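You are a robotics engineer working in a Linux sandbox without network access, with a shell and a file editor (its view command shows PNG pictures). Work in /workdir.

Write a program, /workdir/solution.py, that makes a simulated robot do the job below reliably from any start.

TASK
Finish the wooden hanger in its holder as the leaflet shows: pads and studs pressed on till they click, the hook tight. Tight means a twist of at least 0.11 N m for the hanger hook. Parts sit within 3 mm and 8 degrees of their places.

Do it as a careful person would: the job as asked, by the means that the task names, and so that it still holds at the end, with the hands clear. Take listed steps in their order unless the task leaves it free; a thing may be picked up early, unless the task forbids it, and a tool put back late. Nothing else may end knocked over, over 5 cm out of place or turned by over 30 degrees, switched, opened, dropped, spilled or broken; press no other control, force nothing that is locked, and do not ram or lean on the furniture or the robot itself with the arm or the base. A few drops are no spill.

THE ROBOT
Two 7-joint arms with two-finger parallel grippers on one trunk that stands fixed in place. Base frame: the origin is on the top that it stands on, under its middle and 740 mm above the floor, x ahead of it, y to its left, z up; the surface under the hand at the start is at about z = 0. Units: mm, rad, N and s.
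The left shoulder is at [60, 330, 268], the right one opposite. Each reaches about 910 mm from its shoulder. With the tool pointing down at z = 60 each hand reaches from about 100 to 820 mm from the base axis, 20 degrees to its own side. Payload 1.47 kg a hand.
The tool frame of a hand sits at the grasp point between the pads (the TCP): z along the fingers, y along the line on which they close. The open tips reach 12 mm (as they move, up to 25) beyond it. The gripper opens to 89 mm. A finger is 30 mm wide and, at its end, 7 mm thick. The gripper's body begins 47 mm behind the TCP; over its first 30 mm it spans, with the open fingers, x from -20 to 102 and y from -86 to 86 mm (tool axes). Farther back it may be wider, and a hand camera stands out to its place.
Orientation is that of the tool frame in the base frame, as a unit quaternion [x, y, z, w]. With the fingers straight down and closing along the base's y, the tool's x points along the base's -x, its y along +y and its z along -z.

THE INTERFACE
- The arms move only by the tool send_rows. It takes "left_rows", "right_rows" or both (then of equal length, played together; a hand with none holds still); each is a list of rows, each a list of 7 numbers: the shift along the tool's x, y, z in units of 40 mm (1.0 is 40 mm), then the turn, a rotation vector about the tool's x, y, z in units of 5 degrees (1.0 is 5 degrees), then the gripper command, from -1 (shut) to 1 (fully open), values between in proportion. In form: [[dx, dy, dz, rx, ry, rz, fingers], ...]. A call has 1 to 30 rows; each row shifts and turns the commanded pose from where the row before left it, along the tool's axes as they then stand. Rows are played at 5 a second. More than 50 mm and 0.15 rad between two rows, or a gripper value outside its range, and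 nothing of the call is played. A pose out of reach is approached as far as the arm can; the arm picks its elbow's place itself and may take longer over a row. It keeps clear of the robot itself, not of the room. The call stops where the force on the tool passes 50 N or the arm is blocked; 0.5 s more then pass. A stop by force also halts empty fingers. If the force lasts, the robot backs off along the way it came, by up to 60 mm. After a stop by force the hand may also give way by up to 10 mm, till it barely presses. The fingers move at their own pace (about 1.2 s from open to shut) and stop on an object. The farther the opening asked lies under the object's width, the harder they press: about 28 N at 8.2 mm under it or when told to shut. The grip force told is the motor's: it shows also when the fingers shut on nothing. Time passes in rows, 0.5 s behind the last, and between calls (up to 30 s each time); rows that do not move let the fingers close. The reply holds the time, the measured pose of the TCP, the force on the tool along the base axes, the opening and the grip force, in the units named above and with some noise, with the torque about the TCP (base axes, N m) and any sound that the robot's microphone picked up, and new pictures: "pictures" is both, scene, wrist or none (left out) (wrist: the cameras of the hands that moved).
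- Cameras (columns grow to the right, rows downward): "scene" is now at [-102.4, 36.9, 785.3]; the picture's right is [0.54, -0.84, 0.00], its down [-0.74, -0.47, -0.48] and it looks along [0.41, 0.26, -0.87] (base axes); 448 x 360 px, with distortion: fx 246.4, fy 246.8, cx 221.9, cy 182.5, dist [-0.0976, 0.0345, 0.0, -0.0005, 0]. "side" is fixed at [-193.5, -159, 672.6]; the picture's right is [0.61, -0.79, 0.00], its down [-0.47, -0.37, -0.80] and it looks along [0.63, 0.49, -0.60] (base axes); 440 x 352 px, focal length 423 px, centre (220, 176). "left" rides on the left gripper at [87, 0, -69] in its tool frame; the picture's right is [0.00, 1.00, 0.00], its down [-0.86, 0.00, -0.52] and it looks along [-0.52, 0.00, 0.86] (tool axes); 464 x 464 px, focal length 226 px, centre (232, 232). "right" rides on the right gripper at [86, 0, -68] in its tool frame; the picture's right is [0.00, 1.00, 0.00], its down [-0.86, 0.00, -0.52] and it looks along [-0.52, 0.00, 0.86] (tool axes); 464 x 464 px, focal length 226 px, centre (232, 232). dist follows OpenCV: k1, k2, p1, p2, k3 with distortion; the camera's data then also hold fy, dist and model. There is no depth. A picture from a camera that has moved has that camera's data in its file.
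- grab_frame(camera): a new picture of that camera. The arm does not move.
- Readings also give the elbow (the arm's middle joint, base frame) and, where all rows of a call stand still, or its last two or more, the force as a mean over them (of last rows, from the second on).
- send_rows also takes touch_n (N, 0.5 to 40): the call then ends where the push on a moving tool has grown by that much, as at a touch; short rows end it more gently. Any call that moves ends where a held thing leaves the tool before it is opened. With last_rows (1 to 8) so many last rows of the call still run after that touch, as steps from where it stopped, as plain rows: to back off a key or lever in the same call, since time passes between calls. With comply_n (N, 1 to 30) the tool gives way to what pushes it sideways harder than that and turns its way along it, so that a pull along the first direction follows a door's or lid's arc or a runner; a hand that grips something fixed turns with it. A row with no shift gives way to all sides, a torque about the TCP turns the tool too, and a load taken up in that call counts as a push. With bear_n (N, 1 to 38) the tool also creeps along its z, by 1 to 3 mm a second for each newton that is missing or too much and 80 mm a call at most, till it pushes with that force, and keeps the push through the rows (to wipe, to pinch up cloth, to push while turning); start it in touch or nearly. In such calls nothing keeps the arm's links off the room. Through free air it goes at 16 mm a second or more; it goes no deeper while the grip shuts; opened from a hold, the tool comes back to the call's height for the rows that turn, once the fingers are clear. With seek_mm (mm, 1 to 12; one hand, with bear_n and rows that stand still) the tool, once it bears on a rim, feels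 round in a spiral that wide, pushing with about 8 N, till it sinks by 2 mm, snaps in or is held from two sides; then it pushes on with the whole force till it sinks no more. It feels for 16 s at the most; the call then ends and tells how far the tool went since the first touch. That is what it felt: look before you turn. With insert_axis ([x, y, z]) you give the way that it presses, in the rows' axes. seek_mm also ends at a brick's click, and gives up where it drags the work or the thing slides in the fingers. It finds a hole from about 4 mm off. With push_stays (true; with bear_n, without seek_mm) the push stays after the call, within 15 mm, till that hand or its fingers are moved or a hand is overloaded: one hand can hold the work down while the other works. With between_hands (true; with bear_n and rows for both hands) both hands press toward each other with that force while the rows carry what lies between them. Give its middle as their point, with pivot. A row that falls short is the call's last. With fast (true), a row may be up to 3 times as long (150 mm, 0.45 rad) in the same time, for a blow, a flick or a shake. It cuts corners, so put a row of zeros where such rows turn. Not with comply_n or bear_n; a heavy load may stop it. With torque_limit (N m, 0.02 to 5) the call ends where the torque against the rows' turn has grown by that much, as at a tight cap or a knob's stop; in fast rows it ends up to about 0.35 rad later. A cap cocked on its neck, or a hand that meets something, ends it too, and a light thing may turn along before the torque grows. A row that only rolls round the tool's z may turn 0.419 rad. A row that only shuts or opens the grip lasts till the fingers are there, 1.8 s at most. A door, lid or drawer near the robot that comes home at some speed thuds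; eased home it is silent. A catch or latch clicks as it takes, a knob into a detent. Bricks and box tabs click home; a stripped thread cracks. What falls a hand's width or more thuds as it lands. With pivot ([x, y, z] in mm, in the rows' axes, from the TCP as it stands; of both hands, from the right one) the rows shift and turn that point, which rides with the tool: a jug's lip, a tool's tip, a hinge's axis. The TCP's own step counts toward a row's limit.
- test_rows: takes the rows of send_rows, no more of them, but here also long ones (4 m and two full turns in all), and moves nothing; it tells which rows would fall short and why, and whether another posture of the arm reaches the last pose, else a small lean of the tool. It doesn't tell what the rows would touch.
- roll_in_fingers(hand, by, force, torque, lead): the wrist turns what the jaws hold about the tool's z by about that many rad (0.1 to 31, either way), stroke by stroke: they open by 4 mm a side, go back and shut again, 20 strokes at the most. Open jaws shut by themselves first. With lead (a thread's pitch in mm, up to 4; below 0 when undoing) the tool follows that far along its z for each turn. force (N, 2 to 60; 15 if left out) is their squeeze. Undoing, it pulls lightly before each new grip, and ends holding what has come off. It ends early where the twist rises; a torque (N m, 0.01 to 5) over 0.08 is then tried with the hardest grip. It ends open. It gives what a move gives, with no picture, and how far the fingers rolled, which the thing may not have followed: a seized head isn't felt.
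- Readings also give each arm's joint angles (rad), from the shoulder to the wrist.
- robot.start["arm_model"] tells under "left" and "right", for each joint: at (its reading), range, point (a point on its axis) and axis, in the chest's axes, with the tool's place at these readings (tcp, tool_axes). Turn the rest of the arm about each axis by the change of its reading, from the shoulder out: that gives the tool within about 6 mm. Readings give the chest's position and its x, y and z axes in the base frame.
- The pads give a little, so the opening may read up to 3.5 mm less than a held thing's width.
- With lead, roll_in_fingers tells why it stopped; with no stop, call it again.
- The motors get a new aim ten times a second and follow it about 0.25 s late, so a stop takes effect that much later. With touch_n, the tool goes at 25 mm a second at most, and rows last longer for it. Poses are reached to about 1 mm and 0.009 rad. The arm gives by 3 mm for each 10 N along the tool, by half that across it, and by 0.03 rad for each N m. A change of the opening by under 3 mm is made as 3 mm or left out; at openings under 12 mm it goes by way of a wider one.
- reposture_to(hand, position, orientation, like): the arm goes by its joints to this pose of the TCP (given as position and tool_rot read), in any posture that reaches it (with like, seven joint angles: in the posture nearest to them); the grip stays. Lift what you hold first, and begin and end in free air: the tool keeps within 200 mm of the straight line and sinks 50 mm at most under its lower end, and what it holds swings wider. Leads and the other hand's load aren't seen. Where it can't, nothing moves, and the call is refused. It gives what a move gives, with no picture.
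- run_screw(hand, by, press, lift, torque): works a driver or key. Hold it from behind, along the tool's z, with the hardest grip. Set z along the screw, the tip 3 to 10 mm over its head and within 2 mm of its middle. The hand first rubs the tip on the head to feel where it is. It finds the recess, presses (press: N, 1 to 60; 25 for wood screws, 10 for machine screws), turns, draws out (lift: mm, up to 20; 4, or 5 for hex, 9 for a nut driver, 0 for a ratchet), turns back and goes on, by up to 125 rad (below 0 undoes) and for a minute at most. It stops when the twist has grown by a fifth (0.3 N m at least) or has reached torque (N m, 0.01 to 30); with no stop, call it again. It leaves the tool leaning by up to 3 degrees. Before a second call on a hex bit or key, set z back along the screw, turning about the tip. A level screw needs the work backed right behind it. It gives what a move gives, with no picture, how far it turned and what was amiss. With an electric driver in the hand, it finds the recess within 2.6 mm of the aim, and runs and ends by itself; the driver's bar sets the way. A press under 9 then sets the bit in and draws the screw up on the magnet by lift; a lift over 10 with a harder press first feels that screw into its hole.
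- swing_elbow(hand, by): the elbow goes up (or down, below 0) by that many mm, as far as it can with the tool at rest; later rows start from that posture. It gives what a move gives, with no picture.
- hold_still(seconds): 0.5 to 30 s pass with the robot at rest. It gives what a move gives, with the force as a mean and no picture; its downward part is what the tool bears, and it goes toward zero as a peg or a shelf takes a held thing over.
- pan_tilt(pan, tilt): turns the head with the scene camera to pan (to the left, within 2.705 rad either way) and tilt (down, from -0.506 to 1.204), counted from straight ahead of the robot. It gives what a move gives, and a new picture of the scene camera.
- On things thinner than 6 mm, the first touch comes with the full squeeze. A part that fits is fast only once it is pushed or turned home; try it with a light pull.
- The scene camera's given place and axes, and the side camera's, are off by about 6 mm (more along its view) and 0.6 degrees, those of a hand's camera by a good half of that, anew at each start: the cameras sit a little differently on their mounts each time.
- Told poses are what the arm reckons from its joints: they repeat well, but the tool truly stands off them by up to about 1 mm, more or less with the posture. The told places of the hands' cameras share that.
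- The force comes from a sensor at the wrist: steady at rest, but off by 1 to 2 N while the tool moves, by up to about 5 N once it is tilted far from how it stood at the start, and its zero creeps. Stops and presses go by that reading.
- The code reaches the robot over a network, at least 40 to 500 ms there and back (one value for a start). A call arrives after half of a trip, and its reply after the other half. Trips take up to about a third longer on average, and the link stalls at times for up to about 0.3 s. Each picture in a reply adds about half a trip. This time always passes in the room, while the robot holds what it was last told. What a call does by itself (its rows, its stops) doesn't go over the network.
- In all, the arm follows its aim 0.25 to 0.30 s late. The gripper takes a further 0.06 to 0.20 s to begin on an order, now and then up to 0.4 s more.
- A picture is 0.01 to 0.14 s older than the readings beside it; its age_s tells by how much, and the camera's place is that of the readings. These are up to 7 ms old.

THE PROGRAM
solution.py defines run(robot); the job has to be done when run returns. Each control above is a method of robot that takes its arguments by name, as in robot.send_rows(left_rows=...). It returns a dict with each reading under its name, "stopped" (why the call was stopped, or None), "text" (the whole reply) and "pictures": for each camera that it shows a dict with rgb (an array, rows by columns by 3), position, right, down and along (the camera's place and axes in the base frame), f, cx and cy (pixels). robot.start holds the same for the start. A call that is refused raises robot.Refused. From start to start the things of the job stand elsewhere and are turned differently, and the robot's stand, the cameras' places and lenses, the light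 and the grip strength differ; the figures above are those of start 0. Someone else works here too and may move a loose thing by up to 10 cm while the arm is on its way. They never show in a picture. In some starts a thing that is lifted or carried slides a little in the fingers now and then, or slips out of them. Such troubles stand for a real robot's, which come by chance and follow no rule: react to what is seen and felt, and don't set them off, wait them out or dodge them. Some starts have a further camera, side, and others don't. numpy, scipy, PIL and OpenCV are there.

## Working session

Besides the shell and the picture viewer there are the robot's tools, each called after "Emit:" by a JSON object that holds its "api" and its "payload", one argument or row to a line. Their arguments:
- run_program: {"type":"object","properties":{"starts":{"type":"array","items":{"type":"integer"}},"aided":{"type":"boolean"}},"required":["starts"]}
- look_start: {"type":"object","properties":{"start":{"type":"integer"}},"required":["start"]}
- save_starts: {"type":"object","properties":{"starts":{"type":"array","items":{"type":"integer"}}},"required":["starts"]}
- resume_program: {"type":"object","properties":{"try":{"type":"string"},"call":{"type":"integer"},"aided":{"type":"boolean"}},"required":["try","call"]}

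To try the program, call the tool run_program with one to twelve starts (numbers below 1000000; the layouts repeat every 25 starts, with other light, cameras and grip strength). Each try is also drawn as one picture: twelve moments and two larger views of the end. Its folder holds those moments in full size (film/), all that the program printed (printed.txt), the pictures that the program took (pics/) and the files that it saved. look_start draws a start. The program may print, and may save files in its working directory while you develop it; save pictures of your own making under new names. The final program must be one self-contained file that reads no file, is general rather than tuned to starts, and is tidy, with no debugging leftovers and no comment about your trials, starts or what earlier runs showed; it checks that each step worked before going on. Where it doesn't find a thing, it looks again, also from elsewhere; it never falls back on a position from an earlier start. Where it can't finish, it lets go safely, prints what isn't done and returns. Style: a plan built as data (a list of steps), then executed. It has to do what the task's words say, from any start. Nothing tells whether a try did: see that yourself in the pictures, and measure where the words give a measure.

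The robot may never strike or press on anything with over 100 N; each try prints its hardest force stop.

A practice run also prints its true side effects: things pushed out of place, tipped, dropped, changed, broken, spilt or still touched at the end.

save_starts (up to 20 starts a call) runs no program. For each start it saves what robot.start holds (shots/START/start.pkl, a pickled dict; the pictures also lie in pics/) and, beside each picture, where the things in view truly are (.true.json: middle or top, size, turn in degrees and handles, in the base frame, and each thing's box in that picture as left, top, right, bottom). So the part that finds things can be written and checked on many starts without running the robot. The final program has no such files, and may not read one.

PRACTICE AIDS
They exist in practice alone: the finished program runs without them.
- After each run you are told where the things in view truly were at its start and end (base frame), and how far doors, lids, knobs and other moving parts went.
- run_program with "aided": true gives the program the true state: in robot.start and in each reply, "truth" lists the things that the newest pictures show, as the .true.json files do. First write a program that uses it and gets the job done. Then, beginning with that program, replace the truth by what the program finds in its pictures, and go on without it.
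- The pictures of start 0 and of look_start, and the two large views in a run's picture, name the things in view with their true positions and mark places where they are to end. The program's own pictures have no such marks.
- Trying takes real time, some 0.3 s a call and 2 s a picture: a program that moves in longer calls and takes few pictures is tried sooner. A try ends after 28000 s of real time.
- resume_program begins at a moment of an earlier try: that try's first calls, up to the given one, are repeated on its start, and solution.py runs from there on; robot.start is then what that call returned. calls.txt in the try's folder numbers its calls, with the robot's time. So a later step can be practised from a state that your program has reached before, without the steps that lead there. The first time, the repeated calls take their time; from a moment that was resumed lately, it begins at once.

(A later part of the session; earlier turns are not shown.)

```bash
cd /workdir && cat src/40_kinematics.py src/50_planner.py
```

```text
# ---------------------------------------------------------------- the arm's reach

ARM_RADII = np.array([75, 70, 70, 72, 78])
JOINT_MARGINS = np.array([0.2, 0.2, 0.2, 0.015, 0.2, 0.2])
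MOST_ROLL = 2.9             # of the last joint
SAFE_HEIGHT = 330.0
EASY_RADIUS = 260.0


class Chain:
    """Kinematics of one arm, for many postures at once.

    A stance gives a tool pose by its radius and bearing from the arm's foot, its height,
    its yaw counted from that bearing, and its pitch.
    """

    def __init__(self, model, chest):
        self.rest = np.array(model["at"])
        self.low, self.high = np.array(model["range"]).T
        self.points = apply(chest, model["point"])
        self.axes = unit(np.array(model["axis"]) @ chest[:3, :3].T)
        self.foot = self.points[0] * (1, 1, 0)
        self.tool = chest @ pose(model["tcp"], Rotation.from_matrix(np.array(model["tool_axes"]).T).as_rotvec())
        self.missed = []        # poses that the arm did not get to, though they seemed in reach
        self.twists = np.zeros((7, 4, 4))
        for twist, axis, point in zip(self.twists, self.axes, self.points):
            twist[:3, :3] = np.cross(np.eye(3), axis)
            twist[:3, 3] = -twist[:3, :3] @ point

    def stances(self, tools):
        x, y, z = np.moveaxis(tools[..., :3, 3] - self.foot, -1, 0)
        bearing = np.arctan2(y, x)
        yaw = np.arctan2(tools[..., 0, 1], -tools[..., 1, 1])
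        pitch = np.arctan2(-tools[..., 2, 0], -tools[..., 2, 2])
        return np.stack([np.hypot(x, y), bearing, z, wrap(yaw - bearing), pitch], -1)

    def tools(self, stances):
        radius, bearing, z, yaw, pitch = np.reshape(stances, (-1, 5)).T
        tools = np.tile(np.eye(4), (len(z), 1, 1))
        tools[:, :3, :3] = Rotation.from_euler("ZXY", np.c_[bearing + yaw, np.full(len(z), np.pi), -pitch]).as_matrix()
        tools[:, :3, 3] = self.foot + np.c_[radius * np.cos(bearing), radius * np.sin(bearing), z]
        return tools.reshape(*np.shape(stances)[:-1], 4, 4)

    def high_above(self, tool):
        """A pose, about over this one, where the arm has room to change its posture."""
        _, bearing, _, yaw, _ = self.stances(tool)
        return self.tools(np.array([300, bearing, SAFE_HEIGHT + 70, np.clip(yaw, -2.8, 2.8), 0]))

    def effort(self, tool, tools):
        """A rough measure of how far the arm has to go from one pose to others."""
        return np.linalg.norm((self.stances(tools) - self.stances(tool)) * (0.003, 1, 0.003, 0.4, 0.6), axis=-1)

    def forward(self, angles):
        """Tool poses, and a point on each joint's axis with its direction."""
        frame = np.eye(4)
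        points, axes = [], []
        for change, twist, point, axis in zip((angles - self.rest).T, self.twists, self.points, self.axes):
            change = change[:, None, None]
            frame = frame @ (np.eye(4) + np.sin(change) * twist + (1 - np.cos(change)) * (twist @ twist))
            points.append(frame[:, :3, :3] @ point + frame[:, :3, 3])
            axes.append(frame[:, :3, :3] @ axis)
        return frame @ self.tool, np.stack(points, 1), np.stack(axes, 1)

    def solve(self, goals, angles, rounds, most_roll=MOST_ROLL):
        """Postures near the given ones that reach the goals, and how far they missed in the last round.

        Where the last joint can roll no further, the others stand in for it.
        """
        for _ in range(rounds):
            tools, points, axes = self.forward(angles)
            turn = Rotation.from_matrix(goals[:, :3, :3] @ np.swapaxes(tools[:, :3, :3], 1, 2)).as_rotvec()
            error = np.hstack([(goals[:, :3, 3] - tools[:, :3, 3]) / 250, turn])
            slope = np.concatenate([np.cross(axes, tools[:, None, :3, 3] - points) / 250, axes], 2)
            for _ in range(2):
                step = (slope @ np.linalg.solve(np.swapaxes(slope, 1, 2) @ slope + 1e-3 * np.eye(6), error[..., None]))[..., 0]
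                slope[np.sign(step[:, 6]) * angles[:, 6] >= most_roll, 6] = 0
            step /= np.maximum(1, np.abs(step).max(1, keepdims=True) / 0.4)
            angles = np.clip(angles + step, [*self.low[:6], -most_roll], [*self.high[:6], most_roll])
        return angles, 250 * np.linalg.norm(error, axis=1)

    def postures(self, tools):
        """The elbow-up postures for these tool poses, and which of them are in reach."""
        goals = self.stances(tools)
        sense = np.sign(self.axes[0, 2])
        angles = np.tile([0, -0.55, 0, 2.55, 0, 1.15, 0], (len(goals), 1))
        angles[:, 0], angles[:, 6] = sense * goals[:, 1], -sense * np.clip(goals[:, 3], -2.9, 2.9)
        starts = self.stances(self.forward(angles)[0])
        for share in np.linspace(0.2, 1, 5):
            angles, _ = self.solve(self.tools(starts + share * (goals - starts)), angles, 2)
        angles, miss = self.solve(tools, angles, 5)
        return angles, miss < 0.5

    def elbow_swing(self, angles):
        """How far the arm's plane leans to the side."""
        points = self.forward(angles)[1]
        return np.abs(np.arcsin(unit(np.cross(points[:, 3] - points[:, 0], points[:, 5] - points[:, 0]))[:, 2]))

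    def links(self, angles):
        """Middles of the balls that cover the arm from the elbow to the wrist."""
        points = self.forward(angles)[1]
        return np.linspace(points[:, 3], points[:, 5], len(ARM_RADII), axis=1)


class Space:
    """Where an arm can go among the things on the table, with these balls (tool frame) for its hand and load."""

    def __init__(self, chain, world, without=()):
        self.chain, self.world, self.solids = chain, world, world.obstacles(without)

    def hand_gaps(self, tools, cover):
        return self.world.clearance(apply(tools, cover[:, :3]), cover[:, 3], self.solids + self.world.robot_berth)

    def arm_gaps(self, angles):
        return self.world.clearance(self.chain.links(angles), ARM_RADII, self.solids)

    def ease(self, tools, cover):
        """From 0 to 1 for poses that are barely to easily reached; below 0 for those that are not."""
        chain, ease = self.chain, self.hand_gaps(tools, cover) / 10
        ease = np.minimum(ease, 6 * (MOST_ROLL - np.abs(chain.stances(tools)[:, 3])))
        for missed in chain.missed:
            ease[(np.linalg.norm((tools - missed)[:, :3, 3], axis=1) < 6)
                 & (np.linalg.norm(turn_between(missed, tools), axis=1) < 6 * DEG)] = -1
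        for lift in (0, HOVER):
            left = np.flatnonzero(ease > 0)
            if len(left):
                angles, reached = chain.postures(moved(tools[left], lift * UP))
                slack = (np.minimum(angles - chain.low, chain.high - angles)[:, :6] - JOINT_MARGINS).min(1)
                margins = [ease[left], self.arm_gaps(angles) / 10, 6 * slack, 4 * (angles[:, 5] - 0.15),
                           4 * (45 * DEG - chain.elbow_swing(angles))]
                ease[left] = np.where(reached, np.min(margins, axis=0), -1)
        return ease

    def routes(self, start, angles, goal, cover, hover=0.0):
        """Clear ways, the lowest first and as a pose for each row, to where the hand can sink by hover to the goal."""
        over = moved(goal, hover * UP)
        first, last = self.chain.stances(start), self.chain.stances(over)
        lowest = min(first[2], last[2])
        margin = min(6, *self.hand_gaps(np.array([start, over]), cover)) - 0.5
        for height in [lowest] + [z for z in (110, 150, 190, 240, 290, SAFE_HEIGHT + 40) if z > lowest + 10]:
            ends = [np.array([*end[:2], max(end[2], height), *end[3:]]) for end in (first, last)]
            eased = [np.array([max(end[0], EASY_RADIUS), *end[1:4], 0]) for end in ends]
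            drawn_in = [np.array([EASY_RADIUS, *end[1:]]) for end in eased]
            swerving = [np.add(ends, (0, swerve, 0, 0, 0)) for swerve in (-0.15, 0.15)]
            for middle in ([], [(eased[0] + eased[1]) / 2], eased, drawn_in, *swerving):
                tools = self.between([first, ends[0], *middle, ends[1], last])
                if self.hand_gaps(tools, cover).min() > margin and self.followed([*tools, (over + goal) / 2, goal], angles):
                    yield tools

    def between(self, stances):
        steps = [stances[:1]]
        for first, second in zip(stances, stances[1:]):
            change = second - first
            length = np.linalg.norm(change[:3] * (1, max(first[0], second[0]), 1))
            count = np.ceil(max(length / 24, np.hypot(change[1] + change[3], change[4]) / 0.12))
            steps.append(np.linspace(first, second, int(count) + 1)[1:])
        return self.chain.tools(np.vstack(steps))

    def followed(self, tools, angles):
        """Whether the arm, starting from these angles, can follow the poses, stays clear and keeps its wrist bent."""
        track = [angles[None]]
        for tool in tools:
            angles, miss = self.chain.solve(tool[None], track[-1], 4, self.chain.high[6])
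            if miss[0] > 2 or abs(angles[0, 5]) < min(0.15, abs(track[0][0, 5]) - 0.05):
                return False
            track.append(angles)
        return self.arm_gaps(np.vstack(track)).min() > min(0, self.arm_gaps(track[0])[0] - 1)


# ---------------------------------------------------------------- choosing the next move for a part

HOVER = 55.0


@dataclass
class Move:
    part: Part
    grip: Grip
    target: np.ndarray      # the part's place afterwards: on the table, or its home on the hanger

    @property
    def pick(self):
        return self.part.place @ self.grip.tool

    @property
    def drop(self):
        return self.target @ self.grip.tool_after


def release_opening(kind, grip):
    """The hook's loop has to pass between the fingers that stood it up."""
    return 72 if kind is HOOK and grip.purpose == TURN else grip.width + 20


def loaded_balls(part, grip):
    """Balls that cover the hand with this part in it, even if that slides a little."""
    held = inverse(grip.tool) @ part.kind.rests[part.rest]
    load = [(*apply(held, [solid.middle])[0], np.linalg.norm(solid.half)) for solid in part.kind.shape]
    return np.vstack([hand_balls(grip.width), load, np.add(load, (0, 0, 10, 0))])


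class Planner:
    """Plans for one arm's chain. Parts are left where the chain of the fitting arm can go on with them."""

    def __init__(self, chain, fitter, world):
        self.chain, self.fitter, self.world = chain, fitter, world
        self.failures = []      # grips that did not work out; others are tried first

    def clearing_move(self, part, tool):
        """Shifts another part that is in the way."""
        others = [other for other in self.world.parts if other is not part and not other.fitted]
        for other in sorted(others, key=lambda other: np.linalg.norm(other.middle - part.middle)):
            if self.usable(part, Space(self.chain, self.world, [part, other]), tool):
                move = self.next_move(other, tool, away_from=part.middle)
                if move:
                    return move
        return None

    def next_move(self, part, tool, home=None, away_from=None):
        """Fits the part if it can; else turns it, or shifts it to where there is room. Without a home it only shifts."""
        space = Space(self.chain, self.world, [part])
        grips = self.usable(part, space, tool)
        for purpose in (SHIFT,) if home is None else (FIT, TURN, SHIFT):
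            moves = []
            for grip in [grip for grip in grips if grip.purpose == purpose][:6]:
                targets = self.homes(part, grip, space, home) if purpose == FIT else self.spots(part, grip, space, away_from)
                for target in itertools.islice(targets, 3):
                    moves.append(Move(part, grip, target))
                    if self.can_carry(moves[-1], space, directly=True):
                        return moves[-1]
            for move in moves:
                if self.can_carry(move, space, directly=False):
                    return move
        return None

    def can_carry(self, move, space, directly):
        """Whether a way leads from the pick to the drop, directly or with a change of posture high above."""
        chain, cover = self.chain, loaded_balls(move.part, move.grip)
        lifted = moved(move.pick, HOVER * UP)
        legs = [(lifted, move.drop, HOVER)] if directly else [
            (lifted, chain.high_above(lifted), 0), (chain.high_above(move.drop), move.drop, HOVER)]
        return all(next(space.routes(start, chain.postures(start[None])[0][0], goal, cover, hover), None) is not None
                   for start, goal, hover in legs)

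    @staticmethod
    def grip_ease(space, place, grips):
        ease = np.zeros(len(grips))
        for width, opening in {(grip.width, grip.opening) for grip in grips}:
            alike = [k for k, grip in enumerate(grips) if (grip.width, grip.opening) == (width, opening)]
            tools = place @ np.array([grips[k].tool for k in alike])
            over_table = on_grid(space.world.table, apply(tools, [(0, 0, 20)])[:, 0])
            ease[alike] = over_table * space.ease(tools, np.vstack([hand_balls(opening), hand_balls(width)]))
        return ease

    def usable(self, part, space, tool):
        """The grips that can be had where the part is, the best first."""
        grips = part.kind.grips[part.rest]
        ease = self.grip_ease(space, part.place, grips)
        costs = np.array([grip.cost + 2 * self.failures.count(grip) for grip in grips]) - 3 * np.sqrt(np.abs(ease))
        costs += 0.3 * self.chain.effort(tool, part.place @ np.array([grip.tool for grip in grips]))
        return [grips[k] for k in np.argsort(costs) if ease[k] > 0]

    def homes(self, part, grip, space, home):
        """The turns of the part in its home that the hand can bring it to, best with the camera over the nearer end."""
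        targets = np.array([home @ flat_pose(0, 0, k * 2 * np.pi / part.kind.symmetry) for k in range(part.kind.symmetry)])
        tools = targets @ grip.tool_after
        ease = space.ease(tools, hand_balls(release_opening(part.kind, grip)))
        outward = unit((home[:3, 3] - self.world.hanger[:3, 3]) * (1, 1, 0))
        costs = 0.2 * self.chain.effort(part.place @ grip.tool, tools) - ease - tools[:, :3, 0] @ outward
        costs -= 10 * np.abs(tools[:, :3, 0] @ home[:3, 0])
        return (targets[k] for k in np.argsort(costs) if ease[k] > 0)

    def spots(self, part, grip, space, away_from):
        """Places on the table, the nearest first, where this grip can leave the part ready for its next move."""
        spots = self.world.free_spots(part)
        radii = np.linalg.norm(spots - self.fitter.foot, axis=1)
        spots = spots[(radii > 230) & (radii < 560)]
        if away_from is not None:
            spots = spots[np.linalg.norm(spots - away_from, axis=1) > 160]
        for stop in part.stops[-2:] if grip.purpose == SHIFT else ():
            spots = spots[np.linalg.norm(spots - stop, axis=1) > 60]
        ways = np.linalg.norm(spots - part.middle, axis=1) + 0.5 * np.linalg.norm(spots - self.world.hanger[:3, 3], axis=1)
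        spots = spots[np.argsort(ways)][:120]
        onward = [other for other in part.kind.grips[grip.rest_after] if other.purpose != SHIFT][::2]
        cover, later = hand_balls(release_opening(part.kind, grip)), Space(self.fitter, self.world, [part])
        for k in range(0, len(spots), 8):
            targets = np.array([pose(spot, (0, 0, yaw * DEG)) for spot in spots[k:k + 8] for yaw in ALL_ROUND])
            tools = targets @ grip.tool_after
            ease = space.ease(tools, cover)
            for index in np.argsort(self.chain.effort(part.place @ grip.tool, tools)):
                if ease[index] > 0.9 and all(
                        self.grip_ease(later, targets[index] @ flat_pose(0, 0, yaw), onward).max() > 0.9 for yaw in (-0.25, 0, 0.25)):
                    yield targets[index]
```

```bash
cd /workdir && cat src/60_arm.py src/70_eyes.py
```

```text
# ---------------------------------------------------------------- driving an arm

class NoWay(Trouble):
    """No clear way leads to a pose."""


class Arm:
    def __init__(self, robot, side):
        self.robot, self.side, self.reading = robot, side, robot.start
        chest = pose(robot.start["chest position"])
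        chest[:3, :3] = np.array(robot.start["chest axes"]).T
        self.chain = Chain(robot.start["arm_model"][side], chest)
        self.aim = self.tool                # the commanded pose
        self.asked = self.opening           # the commanded opening
        self.held = 0.0                     # the width of what the fingers hold
        self.clicks = 0                     # how many were heard

    def read(self, name):
        return np.array(self.reading[f"{self.side}_{name}"], float)

    @property
    def tool(self):
        return pose(self.read("position"), Rotation.from_quat(self.read("tool_rot")).as_rotvec())

    @property
    def opening(self):
        return float(self.read("opening"))

    def rows(self, poses):
        rows = []
        for first, second in zip([self.aim, *poses], poses):
            shift, turn = (inverse(first) @ second)[:3, 3] / 40, turn_between(first, second) / (5 * DEG)
            rows.append(np.round([*shift, *turn, np.clip(self.asked / 44.4 - 1, -1, 1)], 7).tolist())
        return {f"{self.side}_rows": rows}

    def play(self, poses, pictures="none", **options):
        """Goes through these poses, one a row. Tells why it was stopped, or None."""
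        for k in range(0, len(poses), 30):
            some = list(poses[k:k + 30])
            self.reading = self.robot.send_rows(**self.rows(some), pictures=pictures, **options)
            self.clicks += any(sound in str(self.reading.get("heard")) for sound in ("snap", "click"))
            stopped = self.reading["stopped"]
            self.aim = self.tool if stopped or "bear_n" in options else some[-1]
            if stopped:
                break
        if self.held and "left the tool" in str(stopped):
            self.rest(4)
        if self.held and self.opening < self.held / 2:
            self.held = 0.0
            raise Trouble("the part slipped out of the fingers")
        return stopped

    def rest(self, rows=2, **options):
        return self.play([self.aim] * rows, **options)

    def settle(self):
        """In free air the tool stands where it is commanded; presses and stops leave that unknown."""
        tool = self.tool
        if np.linalg.norm(tool[:3, 3] - self.aim[:3, 3]) > 1.3 or np.linalg.norm(turn_between(tool, self.aim)) > 0.012:
            self.aim = tool

    def line(self, goal, step=15.0, **options):
        """Goes straight to the goal."""
        shift, turn = goal[:3, 3] - self.aim[:3, 3], turn_between(self.aim, goal)
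        count = int(max(np.linalg.norm(shift) / step, np.linalg.norm(turn) / 0.12)) + 1
        poses = [moved(self.aim, share * shift) @ pose(turn=share * turn) for share in np.arange(1, count + 1) / count]
        return self.play(poses + [goal], **options)

    def glide(self, goal, step=15.0):
        """Goes straight to a goal in free air, and makes sure that it got there."""
        for _ in range(3):
            self.line(goal, step)
            self.settle()
            if np.allclose(self.aim, goal):
                return

    def lift(self, height):
        self.glide(self.chain.tools(self.chain.stances(moved(self.tool, height * UP))), step=10)

    def fingers(self, opening):
        self.asked, self.held = opening, 0.0
        self.rest(3)

    def press(self, forces):
        """Pushes straight down from a touch, with one force after the other, until something clicks.

        The arm bends sideways under the load, so the aim leans against that.
        """
        touch, clicks = self.tool, self.clicks
        lean, depth, push = -0.5 * heading(self.chain.stances(touch)[1]), 0.0, 0.0
        for force in forces:
            depth += 0.3 * max(force - push, 0)
            self.play([moved(touch, depth * (lean - UP))] * 3, touch_n=float(np.clip(46 - push, 2, 40)))
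            push = self.read("wrist_force")[2]
            if self.clicks > clicks or self.tool[2, 3] < touch[2, 3] - 8:
                break
            lean -= ((self.tool - touch)[:3, 3] - 0.15 * self.read("wrist_force")) * (1, 1, 0) / (depth + 2)
        self.line(moved(touch, 4 * UP), step=5)

    def travel(self, goal, space, cover=None, hover=0.0):
        """Goes by a clear way to a pose, or to where it can sink to it by hover."""
        cover = hand_balls(max(self.opening, self.asked)) if cover is None else cover
        self.raise_elbow()
        if self.follow(goal, space, cover, hover):
            return
        ways_up = self.chain.high_above(self.aim), moved(self.aim, (SAFE_HEIGHT + 70 - self.aim[2, 3]) * UP)
        if not (any(self.follow(high, space, cover) for high in ways_up)
                and self.reposture(self.chain.high_above(goal)) and self.follow(goal, space, cover, hover)):
            self.chain.missed.append(goal)
            raise NoWay("no clear way for the arm")

    def reaches(self, poses):
        outline = poses[:-1][::-(len(poses) // 29 + 1)][::-1] + poses[-1:]
        return "fall short" not in self.robot.test_rows(**self.rows(outline))["text"]

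    def follow(self, goal, space, cover, hover=0.0):
        """Like travel, but without a change of posture; tells whether there was a way."""
        over = moved(goal, hover * UP)
        for poses in itertools.islice(space.routes(self.aim, self.read("joint angles"), goal, cover, hover), 8):
            if self.reaches([*poses, goal]):
                stopped = self.play([*poses, over])
                self.settle()
                if stopped or np.linalg.norm(self.tool[:3, 3] - over[:3, 3]) > 8:
                    raise Trouble(f"the arm did not get there ({stopped})")
                if not np.allclose(self.aim, over):
                    self.glide(over)
                return True
        return False

    def raise_elbow(self):
        """Rows let the elbow wander sideways; this brings it back up."""
        angles, reached = self.chain.postures(self.aim[None])
        elbow = self.chain.forward(angles)[1][0, 3]
        if reached[0] and np.linalg.norm(elbow - self.read("elbow")) > 60 and elbow[2] > self.read("elbow")[2] + 3:
            try:
                self.reading = self.robot.swing_elbow(hand=self.side, by=float(elbow[2] - self.read("elbow")[2]))
            except self.robot.Refused:
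                return
            self.settle()

    def reposture(self, goal):
        try:
            self.reading = self.robot.reposture_to(hand=self.side, position=goal[:3, 3].tolist(),
                                                   orientation=Rotation.from_matrix(goal[:3, :3]).as_quat().tolist(),
                                                   like=self.chain.postures(goal[None])[0][0].tolist())
        except self.robot.Refused:
            return False
        self.aim = goal
        self.settle()
        return True


# ---------------------------------------------------------------- looking with a hand's camera

# The order in which a survey picks out the parts, with the support needed. The hook's nut looks much like a stud.
SEARCH_ORDER = [(PAD, 0.5), (RING, 0.5), (STUD, 0.78), (HOOK, 0.5), (STUD, 0.62)]
# Radius, bearing, yaw and pitch (degrees) of the stances from which the table is surveyed.
SURVEY = [(270, 85, 0, -8), (270, 40, 0, -12), (270, -5, 0, -12), (270, -50, 0, -12),
          (290, -45, -110, 5), (250, 0, -160, 0), (280, 45, 110, 5)]
MOUNT_LEEWAY = [3] * 3 + [0.01] * 3


class Eyes:
    def __init__(self, arm, world):
        self.arm, self.world, self.mount = arm, world, np.eye(4)
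        self.lens = apply(inverse(arm.tool), [arm.reading["pictures"][arm.side]["position"]])[0]
        self.surveys = 0

    def shoot(self):
        self.arm.rest(1, pictures="wrist")
        view = View(self.arm.reading["pictures"][self.arm.side], self.arm.tool, self.arm.opening, self.mount)
        view.sort_colours(self.world)
        return view

    def look_at(self, point, distance, unlike=(), yaw=None):
        """A view of the point from a clear place near by: from another side than other views, or with this yaw of the tool."""
        arm, space = self.arm, Space(self.arm.chain, self.world)
        choices = np.array(list(itertools.product(np.array(ALL_ROUND) * DEG, np.array((-15, 0, 15, 30)) * DEG, (1, 1.3, 1.7, 2.2))))
        sight = np.array([-np.sin(20 * DEG), 0, np.cos(20 * DEG)])
        tools = np.array([tool_pose(point, way, pitch) @ pose(-self.lens - far * distance * sight) for way, pitch, far in choices])
        eyes = apply(tools, [self.lens])[:, 0]
        rays = unit(eyes - point)
        costs = arm.chain.effort(arm.aim, tools) + 3 * choices[:, 2]
        for aside in (10 * heading(way * np.pi / 2) for way in range(4)):
            costs += 1.5 * (cast(self.world.screens(), point + aside, rays)[0] < choices[:, 2] * distance)
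        for view in unlike:
            costs += 12 * np.maximum(0, rays @ unit(view.eye - point) - np.cos(45 * DEG))
        if yaw is not None:
            costs += 4 * np.abs(wrap(choices[:, 0] - yaw)) + 2 * np.abs(choices[:, 1])
        cover = hand_balls(WIDE_OPEN)
        costs[(space.ease(tools, cover) < 0.8) | (space.hand_gaps(moved(tools, -25 * UP), cover) < 5)] = np.inf
        for index in [index for index in np.argsort(costs)[:12:3] if np.isfinite(costs[index])]:
            try:
                arm.travel(tools[index], space)
            except NoWay:
                continue
            return self.shoot()
        raise Trouble("found no place to look from")

    def survey(self):
        """Views from high above; each survey takes them from other places."""
        swerve = (0, 14, -14, 7, -7)[self.surveys % 5]
        self.surveys += 1
        views = []
        for radius, bearing, yaw, pitch in SURVEY:
            stance = np.array([radius + 2 * swerve, (bearing + swerve) * DEG, SAFE_HEIGHT, yaw * DEG, pitch * DEG])
            try:
                self.arm.travel(self.arm.chain.tools(stance), Space(self.arm.chain, self.world))
            except NoWay:
                continue
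            if not views:
                self.arm.fingers(WIDE_OPEN)
            views.append(self.shoot())
        if not views:
            raise Trouble("could not survey the table")
        return views

    def hanger_views(self):
        hanger = self.world.hanger
        yaws = azimuth(hanger[:, 0]) + np.array([2, 1, 0, -1]) * np.pi / 2
        return [self.look_at(hanger[:3, 3] + 140 * UP + 15 * heading(yaw), 150, yaw=yaw) for yaw in yaws]

    def learn_table(self):
        """Finds the hanger, the leaflet, the bare table and the parts, and corrects the camera's mount."""
        world, views = self.world, self.survey()
        leeway = [10, 10, 0.05] + MOUNT_LEEWAY
        frame = find_hanger(views)
        if frame is None:
            raise Trouble("the hanger was not found")
        world.set_hanger(fit_hanger(views, frame, world.robot_solids, leeway, (4, 2.5, 1.5, 1)))
        leaflet = find_leaflet(views, world)
        if leaflet is None:
            raise Trouble("the leaflet was not found")
        world.set_leaflet(leaflet)
        world.set_table(find_table(views, world))
        views += self.hanger_views()
        world.set_hanger(fit_hanger(views, world.hanger, world.robot_solids + world.leaflet_solids, leeway, (3, 2, 1.2, 1)))
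        if not self.gather_parts(views):
            self.gather_parts(views + self.survey())

    def gather_parts(self, views):
        """Replaces what is known of the loose parts by what these views show; tells whether they show all."""
        world = self.world
        for view in views:
            view.sort_colours(world)
        world.parts = [part for part in world.parts if part.fitted]
        for kind, least in SEARCH_ORDER:
            if world.missing(kind):
                world.parts += [part for part in find_parts(kind, views, world.parts) if part.support > least][:world.missing(kind)]
        return not any(world.missing(kind) for kind, _ in SEARCH_ORDER)

    def sighting(self, part, views, near=None):
        """A part like this one that the views show beside the other parts, near a point or anywhere; or None."""
        found = find_parts(part.kind, views, [other for other in self.world.parts if other is not part], near)
        return found[0] if found and found[0].support > part.kind.sure - (0.1 if len(views) == 1 else 0) else None

    def find_again(self, part, views, near=None):
        """Moves the part to its sighting; tells whether there is one."""
        seen = self.sighting(part, views, near)
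        if seen:
            part.rest, part.place, part.support, part.doubtful = seen.rest, seen.place, seen.support, seen.doubtful
        return seen is not None

    def examine(self, part):
        """Takes close views of the part's place until they leave no doubt how it lies; tells whether it is there.

        Glare can hide it from one side, so one view that does not show it is left out.
        """
        blind = []
        while len(blind) < 2:
            if len(part.views) >= 2:
                there = self.find_again(part, part.views, part.middle)
                if not (there and part.doubtful and len(part.views) < 4):
                    return there
            view = self.look_at(part.middle, 165 + part.kind.height / 2, unlike=part.views + blind)
            (part.views if self.sighting(part, [view], part.middle) else blind).append(view)
        part.views += blind
        return False

    def study(self, part):
        """Finds how the part lies. If it has gone, looks round for it."""
        for attempts_left in (2, 1, 0):
            if self.examine(part):
                return
            views, part.views = part.views, []
            if not (attempts_left and (self.find_again(part, views[-1:])
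                                       or self.find_again(part, [self.look_at(part.middle, 340, unlike=views)]))):
                break
        self.world.parts.remove(part)
        raise Trouble(f"the {part.kind.name} is not where it was")

    def confirm(self, part):
        """A last look before gripping: whether the part still lies as it did."""
        before, view = replace(part), self.shoot()
        patch = Patch(view, view.plain, part.kind.colour, part.middle, part.kind.radius, part.corners)
        drawn = patch.draw(part.kind.shape, part.pose)
        shown = (drawn * patch.valid).sum()
        gone = shown > 0.3 * drawn.sum() and (drawn * patch.score).sum() < 0.2 * shown
        part.views = part.views[-3:] + [view]
        if gone or not self.find_again(part, part.views, part.middle) or np.linalg.norm((part.place - before.place)[:2, 3]) > 2.5:
            part.views = [view]
            return False
        part.place = part.turned_like(before.place)
        return part.lies_like(before, 10 * DEG)
```

```bash
cd /workdir && cat src/65_vision.py
```

```text
# ---------------------------------------------------------------- pictures

def blurred(image, sigma):
    return cv2.GaussianBlur(np.asarray(image, np.float32), (0, 0), sigma)


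def grown(mask, pixels):
    disc = cv2.getStructuringElement(cv2.MORPH_ELLIPSE, (2 * pixels + 1, 2 * pixels + 1))
    return cv2.dilate(mask.astype(np.uint8), disc) > 0


def shrunk(mask, pixels):
    return ~grown(~mask, pixels)


def sample(image, pixels):
    return cv2.remap(np.asarray(image, np.float32), pixels.astype(np.float32), None, cv2.INTER_LINEAR)


class View:
    """A picture of a hand's camera. The mount, which the camera's views share, corrects its told pose."""

    def __init__(self, picture, tool, opening, mount):
        axes = np.c_[picture["right"], picture["down"], picture["along"]]
        self.told = pose(picture["position"], Rotation.from_matrix(axes).as_rotvec())
        self.mount, self.tool, self.opening = mount, tool, opening
        self.focal, self.centre = picture["f"], np.array([picture["cx"], picture["cy"]]) - 0.5
        self.size = np.array(picture["rgb"].shape[1::-1])
        red, green, blue = np.moveaxis(np.log(blurred(picture["rgb"], 0.5) + 4), 2, 0)
        self.tones = np.dstack([red - green, green - blue, (red + green + blue) / 3])
        self.unhidden = ~self.mask(hand_shape(opening), tool, 4)
        self.plain, self.hanger_solids, self.scores = None, [], {}

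    @property
    def pose(self):
        return self.told @ self.mount

    @property
    def eye(self):
        return self.pose[:3, 3]

    def pixels(self, local):
        return local[..., :2] / np.maximum(local[..., 2:], 1) * self.focal + self.centre

    def project(self, points):
        return self.pixels(apply(inverse(self.pose), points))

    def scale(self, point):
        """Pixels to the mm at this point."""
        return self.focal / max(apply(inverse(self.pose), [point])[0, 2], 40)

    def rays(self, pixels):
        return np.concatenate([(pixels - self.centre) / self.focal, np.ones_like(pixels[..., :1])], -1)

    def on_level(self, pixels, z=0.0):
        """Where the rays of these pixels meet a level plane."""
        rays = self.rays(pixels) @ self.pose[:3, :3].T
        return self.eye + rays * (z - self.eye[2]) / np.minimum(rays[..., 2:], -0.01)

    def draw(self, shape, frame, corner, size, fineness=1):
        """The shape's silhouette in a window of the picture, from 0 to 1."""
        canvas = np.zeros((size[1] * fineness, size[0] * fineness), np.uint8)
        to_camera = inverse(self.pose) @ frame
        for solid in shape:
            local = apply(to_camera, solid.corners)
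            ahead = local[:, 2] > 15
            if not ahead.all():
                front, back = local[ahead][:, None], local[~ahead]
                cuts = front + (back - front) * (front[..., 2:] - 15) / (front[..., 2:] - back[:, 2:])
                local = np.vstack([local[ahead], cuts.reshape(-1, 3)])
            if len(local):
                outline = ((self.pixels(local) - corner + 0.5) * fineness - 0.5) * 8
                cv2.fillConvexPoly(canvas, cv2.convexHull(np.rint(outline).astype(np.int32)), 255, shift=3)
        return cv2.resize(canvas, tuple(size), interpolation=cv2.INTER_AREA) / np.float32(255)

    def mask(self, shape, frame=np.eye(4), margin=1):
        return grown(self.draw(shape, frame, (0, 0), self.size) > 0, margin)

    def sort_colours(self, world):
        """Scores each pixel for the colours of the job's things, as they differ from the table's wood.

        The parts stand out where the background is plain: the table, the holder or the hanger.
        """
        pixels = np.dstack(np.meshgrid(*map(np.arange, self.size))).astype(float)
        table = on_grid(world.table, self.on_level(pixels)) & ~self.mask(world.robot_solids + world.leaflet_solids)
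        hanger = self.mask(world.hanger_solids)
        self.plain, self.hanger_solids = self.unhidden & (table | shrunk(hanger, 4)), world.hanger_solids
        bare = self.plain & ~hanger
        wood = np.median(self.tones[bare if bare.sum() > 2000 else self.unhidden], axis=0)
        red, yellow, light = np.moveaxis(self.tones - wood, 2, 0)
        warmth, rosiness = red + yellow, red - 0.7 * yellow
        woody = (np.abs(blurred(rosiness, 1)) < 0.05) & (np.abs(blurred(warmth, 1)) < 0.17) & (light > -0.6)
        # Glare pales the wood, so paleness counts from that of the wood close by. It pales the dark holder, too.
        nearest = ndimage.distance_transform_edt(~shrunk(bare, 3), return_distances=False, return_indices=True)
        level = np.clip(128 + 250 * warmth[tuple(nearest)], 0, 255).astype(np.uint8)
        paleness = ((cv2.medianBlur(level, 2 * int(12000 / max(self.eye[2], 100)) + 1) - 128.0) / 250 - warmth) / 0.28
        paleness *= np.where(hanger, np.clip((light + 0.55) / 0.4, 0, 1) * (paleness > 0), 1)
        paleness = np.minimum(paleness, 2 - np.abs(rosiness) / 0.08)
        # Chrome that mirrors the table shows only by its sparkle.
        sparkle = blurred(np.abs(light - cv2.medianBlur(np.clip(150 + 100 * light, 0, 255).astype(np.uint8), 21) / 100 + 1.5), 0.8)
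        scores = {"wood": woody, "pink": rosiness / 0.5, "yellow": (yellow - 2.2 * np.maximum(red, 0)) / 0.8, "pale": paleness,
                  "chrome": np.maximum(paleness, shrunk(bare, 2) * sparkle / 0.45), "paper": (warmth < -0.15) & (light > 0),
                  "brown": (warmth > 0.2) | ((light < -0.35) & (warmth > -0.3))}
        self.scores = {colour: np.clip(score, -0.2, 1).astype(np.float32) for colour, score in scores.items()}


def table_map(views, colour, z=0.0, screens=()):
    """The share of the views that show this colour over each cell of the table."""
    votes, voters = 0, 0.2
    for view in views:
        pixels = view.project(GRID + z * UP)
        seen = sample(view.unhidden & ~view.mask(screens), pixels)
        votes, voters = votes + seen * sample(view.scores[colour], pixels), voters + seen
    return votes / voters


def best_placement(layers, yaws, allowed):
    """The frame at which rectangles (xs, ys) collect the highest sum of means of their maps, and that sum."""
    offsets = GRID[:101, :101] - GRID[50, 50]
    best = -np.inf, None
    for yaw in yaws:
        x, y, _ = np.moveaxis(apply(flat_pose(0, 0, -yaw), offsets), 2, 0)
        total = 0
        for values, xs, ys in layers:
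            inside = np.clip(np.min([x - xs[0], xs[1] - x, y - ys[0], ys[1] - y], axis=0) / CELL + 0.5, 0, 1)
            total = total + cv2.filter2D(values, -1, inside / inside.sum())
        cell = np.unravel_index(np.where(allowed, total, -np.inf).argmax(), total.shape)
        if total[cell] > best[0]:
            best = total[cell], flat_pose(*GRID[cell][:2], yaw)
    return best[::-1]


# ---------------------------------------------------------------- finding the hanger, the leaflet and the table

EDGE_ROUNDING = 1.0         # the rounded edges of the wood look this much lower than sharp ones


def find_hanger(views):
    brown, wood = table_map(views, "brown", 12), table_map(views, "wood", 12)
    layers = [(brown - wood, (-160, 160), (-35, 35))] + [((wood - brown) / 4, xs, ys) for xs, ys in (
        ((-160, 160), (-60, -35)), ((-160, 160), (35, 50)), ((-190, -160), (-35, 35)), ((160, 190), (-35, 35)))]
    frame, merit = best_placement(layers, np.arange(-180, 0, 2) * DEG, True)
    return frame if merit > 0.8 else None


def find_leaflet(views, world):
    paper, wood = (table_map(views, colour, screens=world.screens()) for colour in ("paper", "wood"))
    layers = [(paper - wood, (-210, 210), (0, 25)), ((wood - paper) / 2, (-210, 210), (-20, 0)),
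              ((wood - paper) / 8, (-240, -210), (0, 25)), ((wood - paper) / 8, (210, 240), (0, 25))]
    behind = apply(inverse(world.hanger), GRID)[..., 1] > 30
    frame, merit = best_placement(layers, azimuth(world.hanger[:, 0]) + np.arange(-36, 36, 1.0) * DEG, behind)
    return frame if merit > 0.8 else None


def find_table(views, world):
    """The wood that the holder stands on, with the gaps filled that small things leave in it."""
    under_holder = world.hanger_solids[len(BOARD + PINS)].distance(GRID) < 15
    wood = (table_map(views, "wood", screens=world.screens()) > 0.45) | under_holder
    patches = ndimage.label(grown(shrunk(wood, 1), 1))[0]
    return np.pad(shrunk(grown(patches == np.median(patches[under_holder]), 8), 9)[1:-1, 1:-1], 1)


def visible_edges(view, frame, screens):
    """Points on the hanger's edges that show in the view (hanger's frame), and the way across each in the picture."""
    eye = apply(inverse(frame), [view.eye])[0]
    segments = []
    for solid in HANGER:
        rim = solid.corners[cv2.convexHull(view.project(apply(frame, solid.corners)).astype(np.float32), returnPoints=False)[:, 0]]
        segments += zip(rim, np.roll(rim, 1, axis=0)) if solid in PINS else solid.creases
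    counts = [int(np.linalg.norm(end - start) / 3) + 1 for start, end in segments]
    points = np.vstack([start + (np.arange(n)[:, None] + 0.5) / n * (end - start) for (start, end), n in zip(segments, counts)])
    steps = np.repeat([(end - start) / n for (start, end), n in zip(segments, counts)], counts, axis=0)
    aside = 0.4 * unit(np.cross(steps, points - eye))
    (left, left_normals), (right, right_normals) = (cast(HANGER, eye, unit(points + side * aside - eye)) for side in (-1, 1))
    shown = np.minimum(left, right) > np.linalg.norm(points - eye, axis=1) - 3
    shown &= (np.maximum(left, right) > np.minimum(left, right) + 5) | ((left_normals * right_normals).sum(1) < 0.82)
    pixels = view.project(apply(frame, points))
    shown &= sample(view.unhidden & ~view.mask(screens, margin=4), pixels[None])[0] > 0.99
    shown &= ((pixels > 8) & (pixels < view.size - 9)).all(1)
    along = view.project(apply(frame, points + steps)) - pixels
    points[:, 2] -= EDGE_ROUNDING * (points[:, 2] > 1)
    return points[shown], (along[:, ::-1] * (1, -1))[shown]


def fit_hanger(views, frame, screens, leeway, widths):
    """Lays the hanger's edges on those in the views, catching them from ever fewer pixels (widths) away.

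    The leeway says how far the frame (x, y, yaw) and the camera's mount (shift, turn) may be expected
    to change. Corrects the mount and returns the frame.
    """
    mount, offsets, leeway = views[0].mount, np.arange(-9, 9.1, 0.5), np.array(leeway)
    total = np.zeros(9)

    def seen(view, points, change):
        camera = view.pose @ pose(change[3:6], change[6:])
        return view.pixels(apply(inverse(camera) @ frame @ flat_pose(*change[:3]), points))

    for width in widths:
        slopes, strengths, lengths = [np.zeros((0, 9))], [np.zeros((0, len(offsets)))], [[]]
        for view in views:
            points, across = visible_edges(view, frame, screens)
            if len(points):
                pixels = seen(view, points, np.zeros(9))
                slopes.append(np.array([((seen(view, points, nudge / 100) - pixels) * unit(across)).sum(1) * 100
                                        for nudge in np.diag(leeway)]).T)
                tones = sample(view.tones * (1.5, 1.5, 1), pixels[:, None] + offsets[:, None] * unit(across)[:, None])
                strength = (np.gradient(tones, axis=1) ** 2).sum(2)
                strengths.append(strength / (strength.sum(1, keepdims=True) + 0.01))
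                lengths.append(np.linalg.norm(across, axis=1))
        slopes, strengths, lengths = np.vstack(slopes), np.vstack(strengths), np.concatenate(lengths)
        change = np.zeros(9)
        for _ in range(15):
            pull = strengths * np.exp(-0.5 * ((offsets - (slopes @ change)[:, None]) / width) ** 2) * lengths[:, None] / 10
            change = np.linalg.solve(slopes.T @ (pull.sum(1)[:, None] * slopes) + np.eye(9), slopes.T @ pull @ offsets - total)
        total += change
        change *= leeway
        frame = frame @ flat_pose(*change[:3])
        mount[:] = mount @ pose(change[3:6], change[6:])
    return frame


# ---------------------------------------------------------------- finding the parts

class Patch:
    """A window of a view round a point, with the scores for one colour, less what hides any of the given corners."""

    def __init__(self, view, valid, colour, point, radius, corners):
        self.view, self.scale = view, min(view.scale(point), 2.5)
        half = int(radius * self.scale * 1.25) + 4
        self.corner, self.size = np.rint(view.project([point])[0]) - half, (2 * half + 1, 2 * half + 1)
        pixels = self.corner + np.dstack(np.meshgrid(*map(np.arange, self.size)))
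        hiding = [solid for solid in view.hanger_solids if (solid.cast(view.eye, corners - view.eye)[0] < 0.98).any()]
        self.valid = (sample(valid, pixels) > 0.5) & ~grown(view.draw(hiding, np.eye(4), self.corner, self.size) > 0, 1)
        self.score = sample(view.scores[colour], pixels) * self.valid

    def draw(self, shape, frame, shift=0):
        return blurred(self.view.draw(shape, frame, self.corner - shift, self.size, 3), 1)

    def shading(self, shape, frame, shift):
        """How well the light and shade inside the silhouette go with the ways that the shape faces, from 0 to 1."""
        inside = (self.view.draw(shape, frame, self.corner - shift, self.size, 3) > 0.99) & self.valid
        core = shrunk(inside, 1)
        if core.sum() < 30:
            return 0.0
        pixels = self.corner + np.argwhere(inside)[:, ::-1]
        camera = inverse(frame) @ self.view.pose
        facing = np.zeros((*inside.shape, 3))
        facing[inside] = cast(shape, camera[:3, 3], self.view.rays(pixels - shift) @ camera[:3, :3].T)[1]
        basis = np.c_[blurred(facing, 1)[core], blurred(inside, 1)[core], np.ones(core.sum())]
        light = sample(self.view.tones[..., 2], pixels[None])[0, core[inside]]
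        misfit = light - basis @ np.linalg.lstsq(basis, light, rcond=None)[0]
        return 1 - (misfit.var() + 4e-4) / (light.var() + 4e-4)


def fit_silhouette(shape, posed, patches, nudges, rounds=6):
    """Finds the change for which posed(change) lays the shape's silhouette on the patches' scores.

    Each view may be off a little by itself. Returns the change with the support: the correlation of
    silhouette and scores, less where the shape is faint, mostly hidden or shaded unlike itself.
    """
    count, shifts = len(nudges), np.zeros((len(patches), 2))
    change, unknowns = np.zeros(count), count + shifts.size
    stiffness = np.r_[[0.3] * count, np.repeat([1 / np.sqrt(patch.scale) for patch in patches], 2)]
    for turn in range(rounds + 1):
        slopes, errors = [np.diag(stiffness)], [-stiffness * np.r_[np.zeros(count), shifts.ravel()]]
        matches, weights = np.zeros((2, len(patches)))
        for k, (patch, shift) in enumerate(zip(patches, shifts)):
            drawn = patch.draw(shape, posed(change), shift)
            near = grown(drawn > 0.2, int(2 + 3 * patch.scale)) & patch.valid
            if drawn[near].sum() < 0.3 * drawn.sum() + 3:
                continue
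            model, score = drawn[near] - drawn[near].mean(), patch.score[near] - patch.score[near].mean()
            gain = max(model @ score / (model @ model + 1e-6), 0)
            matches[k] = gain * np.linalg.norm(model) / (np.linalg.norm(score) + 1e-6) * min(1, gain / 0.3)
            weights[k] = (drawn[near].sum() / drawn.sum()) ** 2 * np.sqrt(patch.scale)
            slope = np.zeros((unknowns, near.sum()))
            slope[:count] = [(patch.draw(shape, posed(change + nudge), shift)
                              - patch.draw(shape, posed(change - nudge), shift))[near] / 2 for nudge in np.diag(nudges)]
            slope[count + 2 * k:][:2] = -np.array(np.gradient(drawn))[::-1, near]
            slopes.append(gain * (slope.T - slope.mean(1)))
            errors.append(score - gain * model)
        weights /= weights.sum() + 0.12
        step = np.clip(np.linalg.lstsq(np.vstack(slopes), np.concatenate(errors), rcond=None)[0], -4, 4)
        if turn == rounds or np.abs(step).max() < 0.1 or matches @ weights < min(0.1 + 0.1 * turn, 0.3):
            break
        change += step[:count] * nudges
        shifts += step[count:].reshape(-1, 2)
    shadings = np.array([patch.shading(shape, posed(change), shift) if match else 0
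                         for patch, shift, match in zip(patches, shifts, matches)])
    return change, (matches * (0.9 + 0.1 * shadings)) @ weights


def rough_guesses(kind, patch):
    """For each way to rest, the places where the part best matches the patch."""
    guesses = []
    for rest, lie in kind.rests.items():
        resting = Part(kind, rest, np.eye(4))
        height, turns = resting.middle[2], resting.symmetry
        centre = patch.corner + patch.size[0] // 2
        reach = patch.size[0] // 4
        matches = []
        for yaw in np.arange(0, 360 / turns, 15) * DEG:
            drawn = patch.draw(kind.shape, flat_pose(*patch.view.on_level(centre, height)[:2], yaw) @ lie)
            near = grown(drawn > 0.2, int(2 + 4 * patch.scale))
            model = np.float32(near * (drawn - drawn.sum() / max(near.sum(), 1)))
            _, match, _, at = cv2.minMaxLoc(cv2.matchTemplate(np.pad(patch.score, reach), model, cv2.TM_CCORR))
            matches.append((match / (np.linalg.norm(model) + 1), yaw, patch.view.on_level(centre + at - reach, height)))
        for before, (match, yaw, point), after in zip(matches[-1:] + matches, matches, matches[1:] + matches):
            if match >= max(before[0], after[0]):
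                guesses.append(Part(kind, rest, flat_pose(*point[:2], yaw), match))
    guesses.sort(key=lambda guess: -guess.support)
    return [guess for k, guess in enumerate(guesses) if guess.support >= 0.7 * guesses[0].support
            and sum(better.rest == guess.rest for better in guesses[:k]) < 3]


def blobs(view, valid, colour):
    """The area, the centre and the extent of each blob of this colour, in pixels."""
    coloured = grown(valid & (blurred(view.scores[colour] * valid, 0.7) > 0.25), 1)
    _, _, stats, centres = cv2.connectedComponentsWithStats(coloured.astype(np.uint8))
    return zip(stats[1:, 4], centres[1:], stats[1:, 2:4].max(1))


def refine(part, views, valids):
    """Moves the part to where it best matches the valid pixels of the views."""
    kind, place = part.kind, part.place
    patches = [Patch(*seen, kind.colour, part.middle, kind.radius, part.corners[::3]) for seen in zip(views, valids)]
    patches = sorted(patches, key=lambda patch: -patch.valid.mean() ** 2 * patch.scale)[:5]
    change, part.support = fit_silhouette(kind.shape, lambda change: place @ flat_pose(*change) @ kind.rests[part.rest],
                                          [patch for patch in patches if patch.valid.any()], (0.7, 0.7, 1 / kind.radius))
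    part.place = place @ flat_pose(*change)
    if any(solid.distance(part.corners + 3 * UP).min() < -5 for solid in views[0].hanger_solids):
        part.support = 0.0
    return part


def find_parts(kind, views, others, near=None):
    """The parts of this kind that the views show beside the others, the best supported first."""
    hiding = [solid for other in others for solid in placed(other.kind.shape, other.pose)]
    valids = [view.plain & ~view.mask(hiding, margin=3) for view in views]
    leads = []
    for view, valid in zip(views, valids):
        for area, centre, extent in blobs(view, valid, kind.colour):
            point = view.on_level(centre, 10 if near is None else near[2])
            if 0.45 < extent / view.scale(point) / kind.radius < 7 and (near is None or np.linalg.norm(point - near) < kind.radius + 15):
                leads.append((area, view, valid, centre, point))
    found, tried = [], []
    for _, view, valid, centre, point in sorted(leads, key=lambda lead: -lead[0]):
        if sum(part.support for part in found
               if np.linalg.norm(view.project([part.middle])[0] - centre) < 0.6 * kind.radius * view.scale(point)) < 1.3:
            guesses = rough_guesses(kind, Patch(view, valid, kind.colour, point, 1.3 * kind.radius, np.array([point + 30 * UP])))
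            tried += [refine(guess, views, valids) for guess in guesses]
            found += sorted(guesses, key=lambda part: -part.support)[:1]
    found.sort(key=lambda part: -part.support)
    for part in found:
        part.doubtful = any(part.overlaps(rival) and not part.lies_like(rival) and rival.support > part.support - 0.008 for rival in tried)
    return [part for k, part in enumerate(found) if not any(part.overlaps(better) for better in found[:k])]
```

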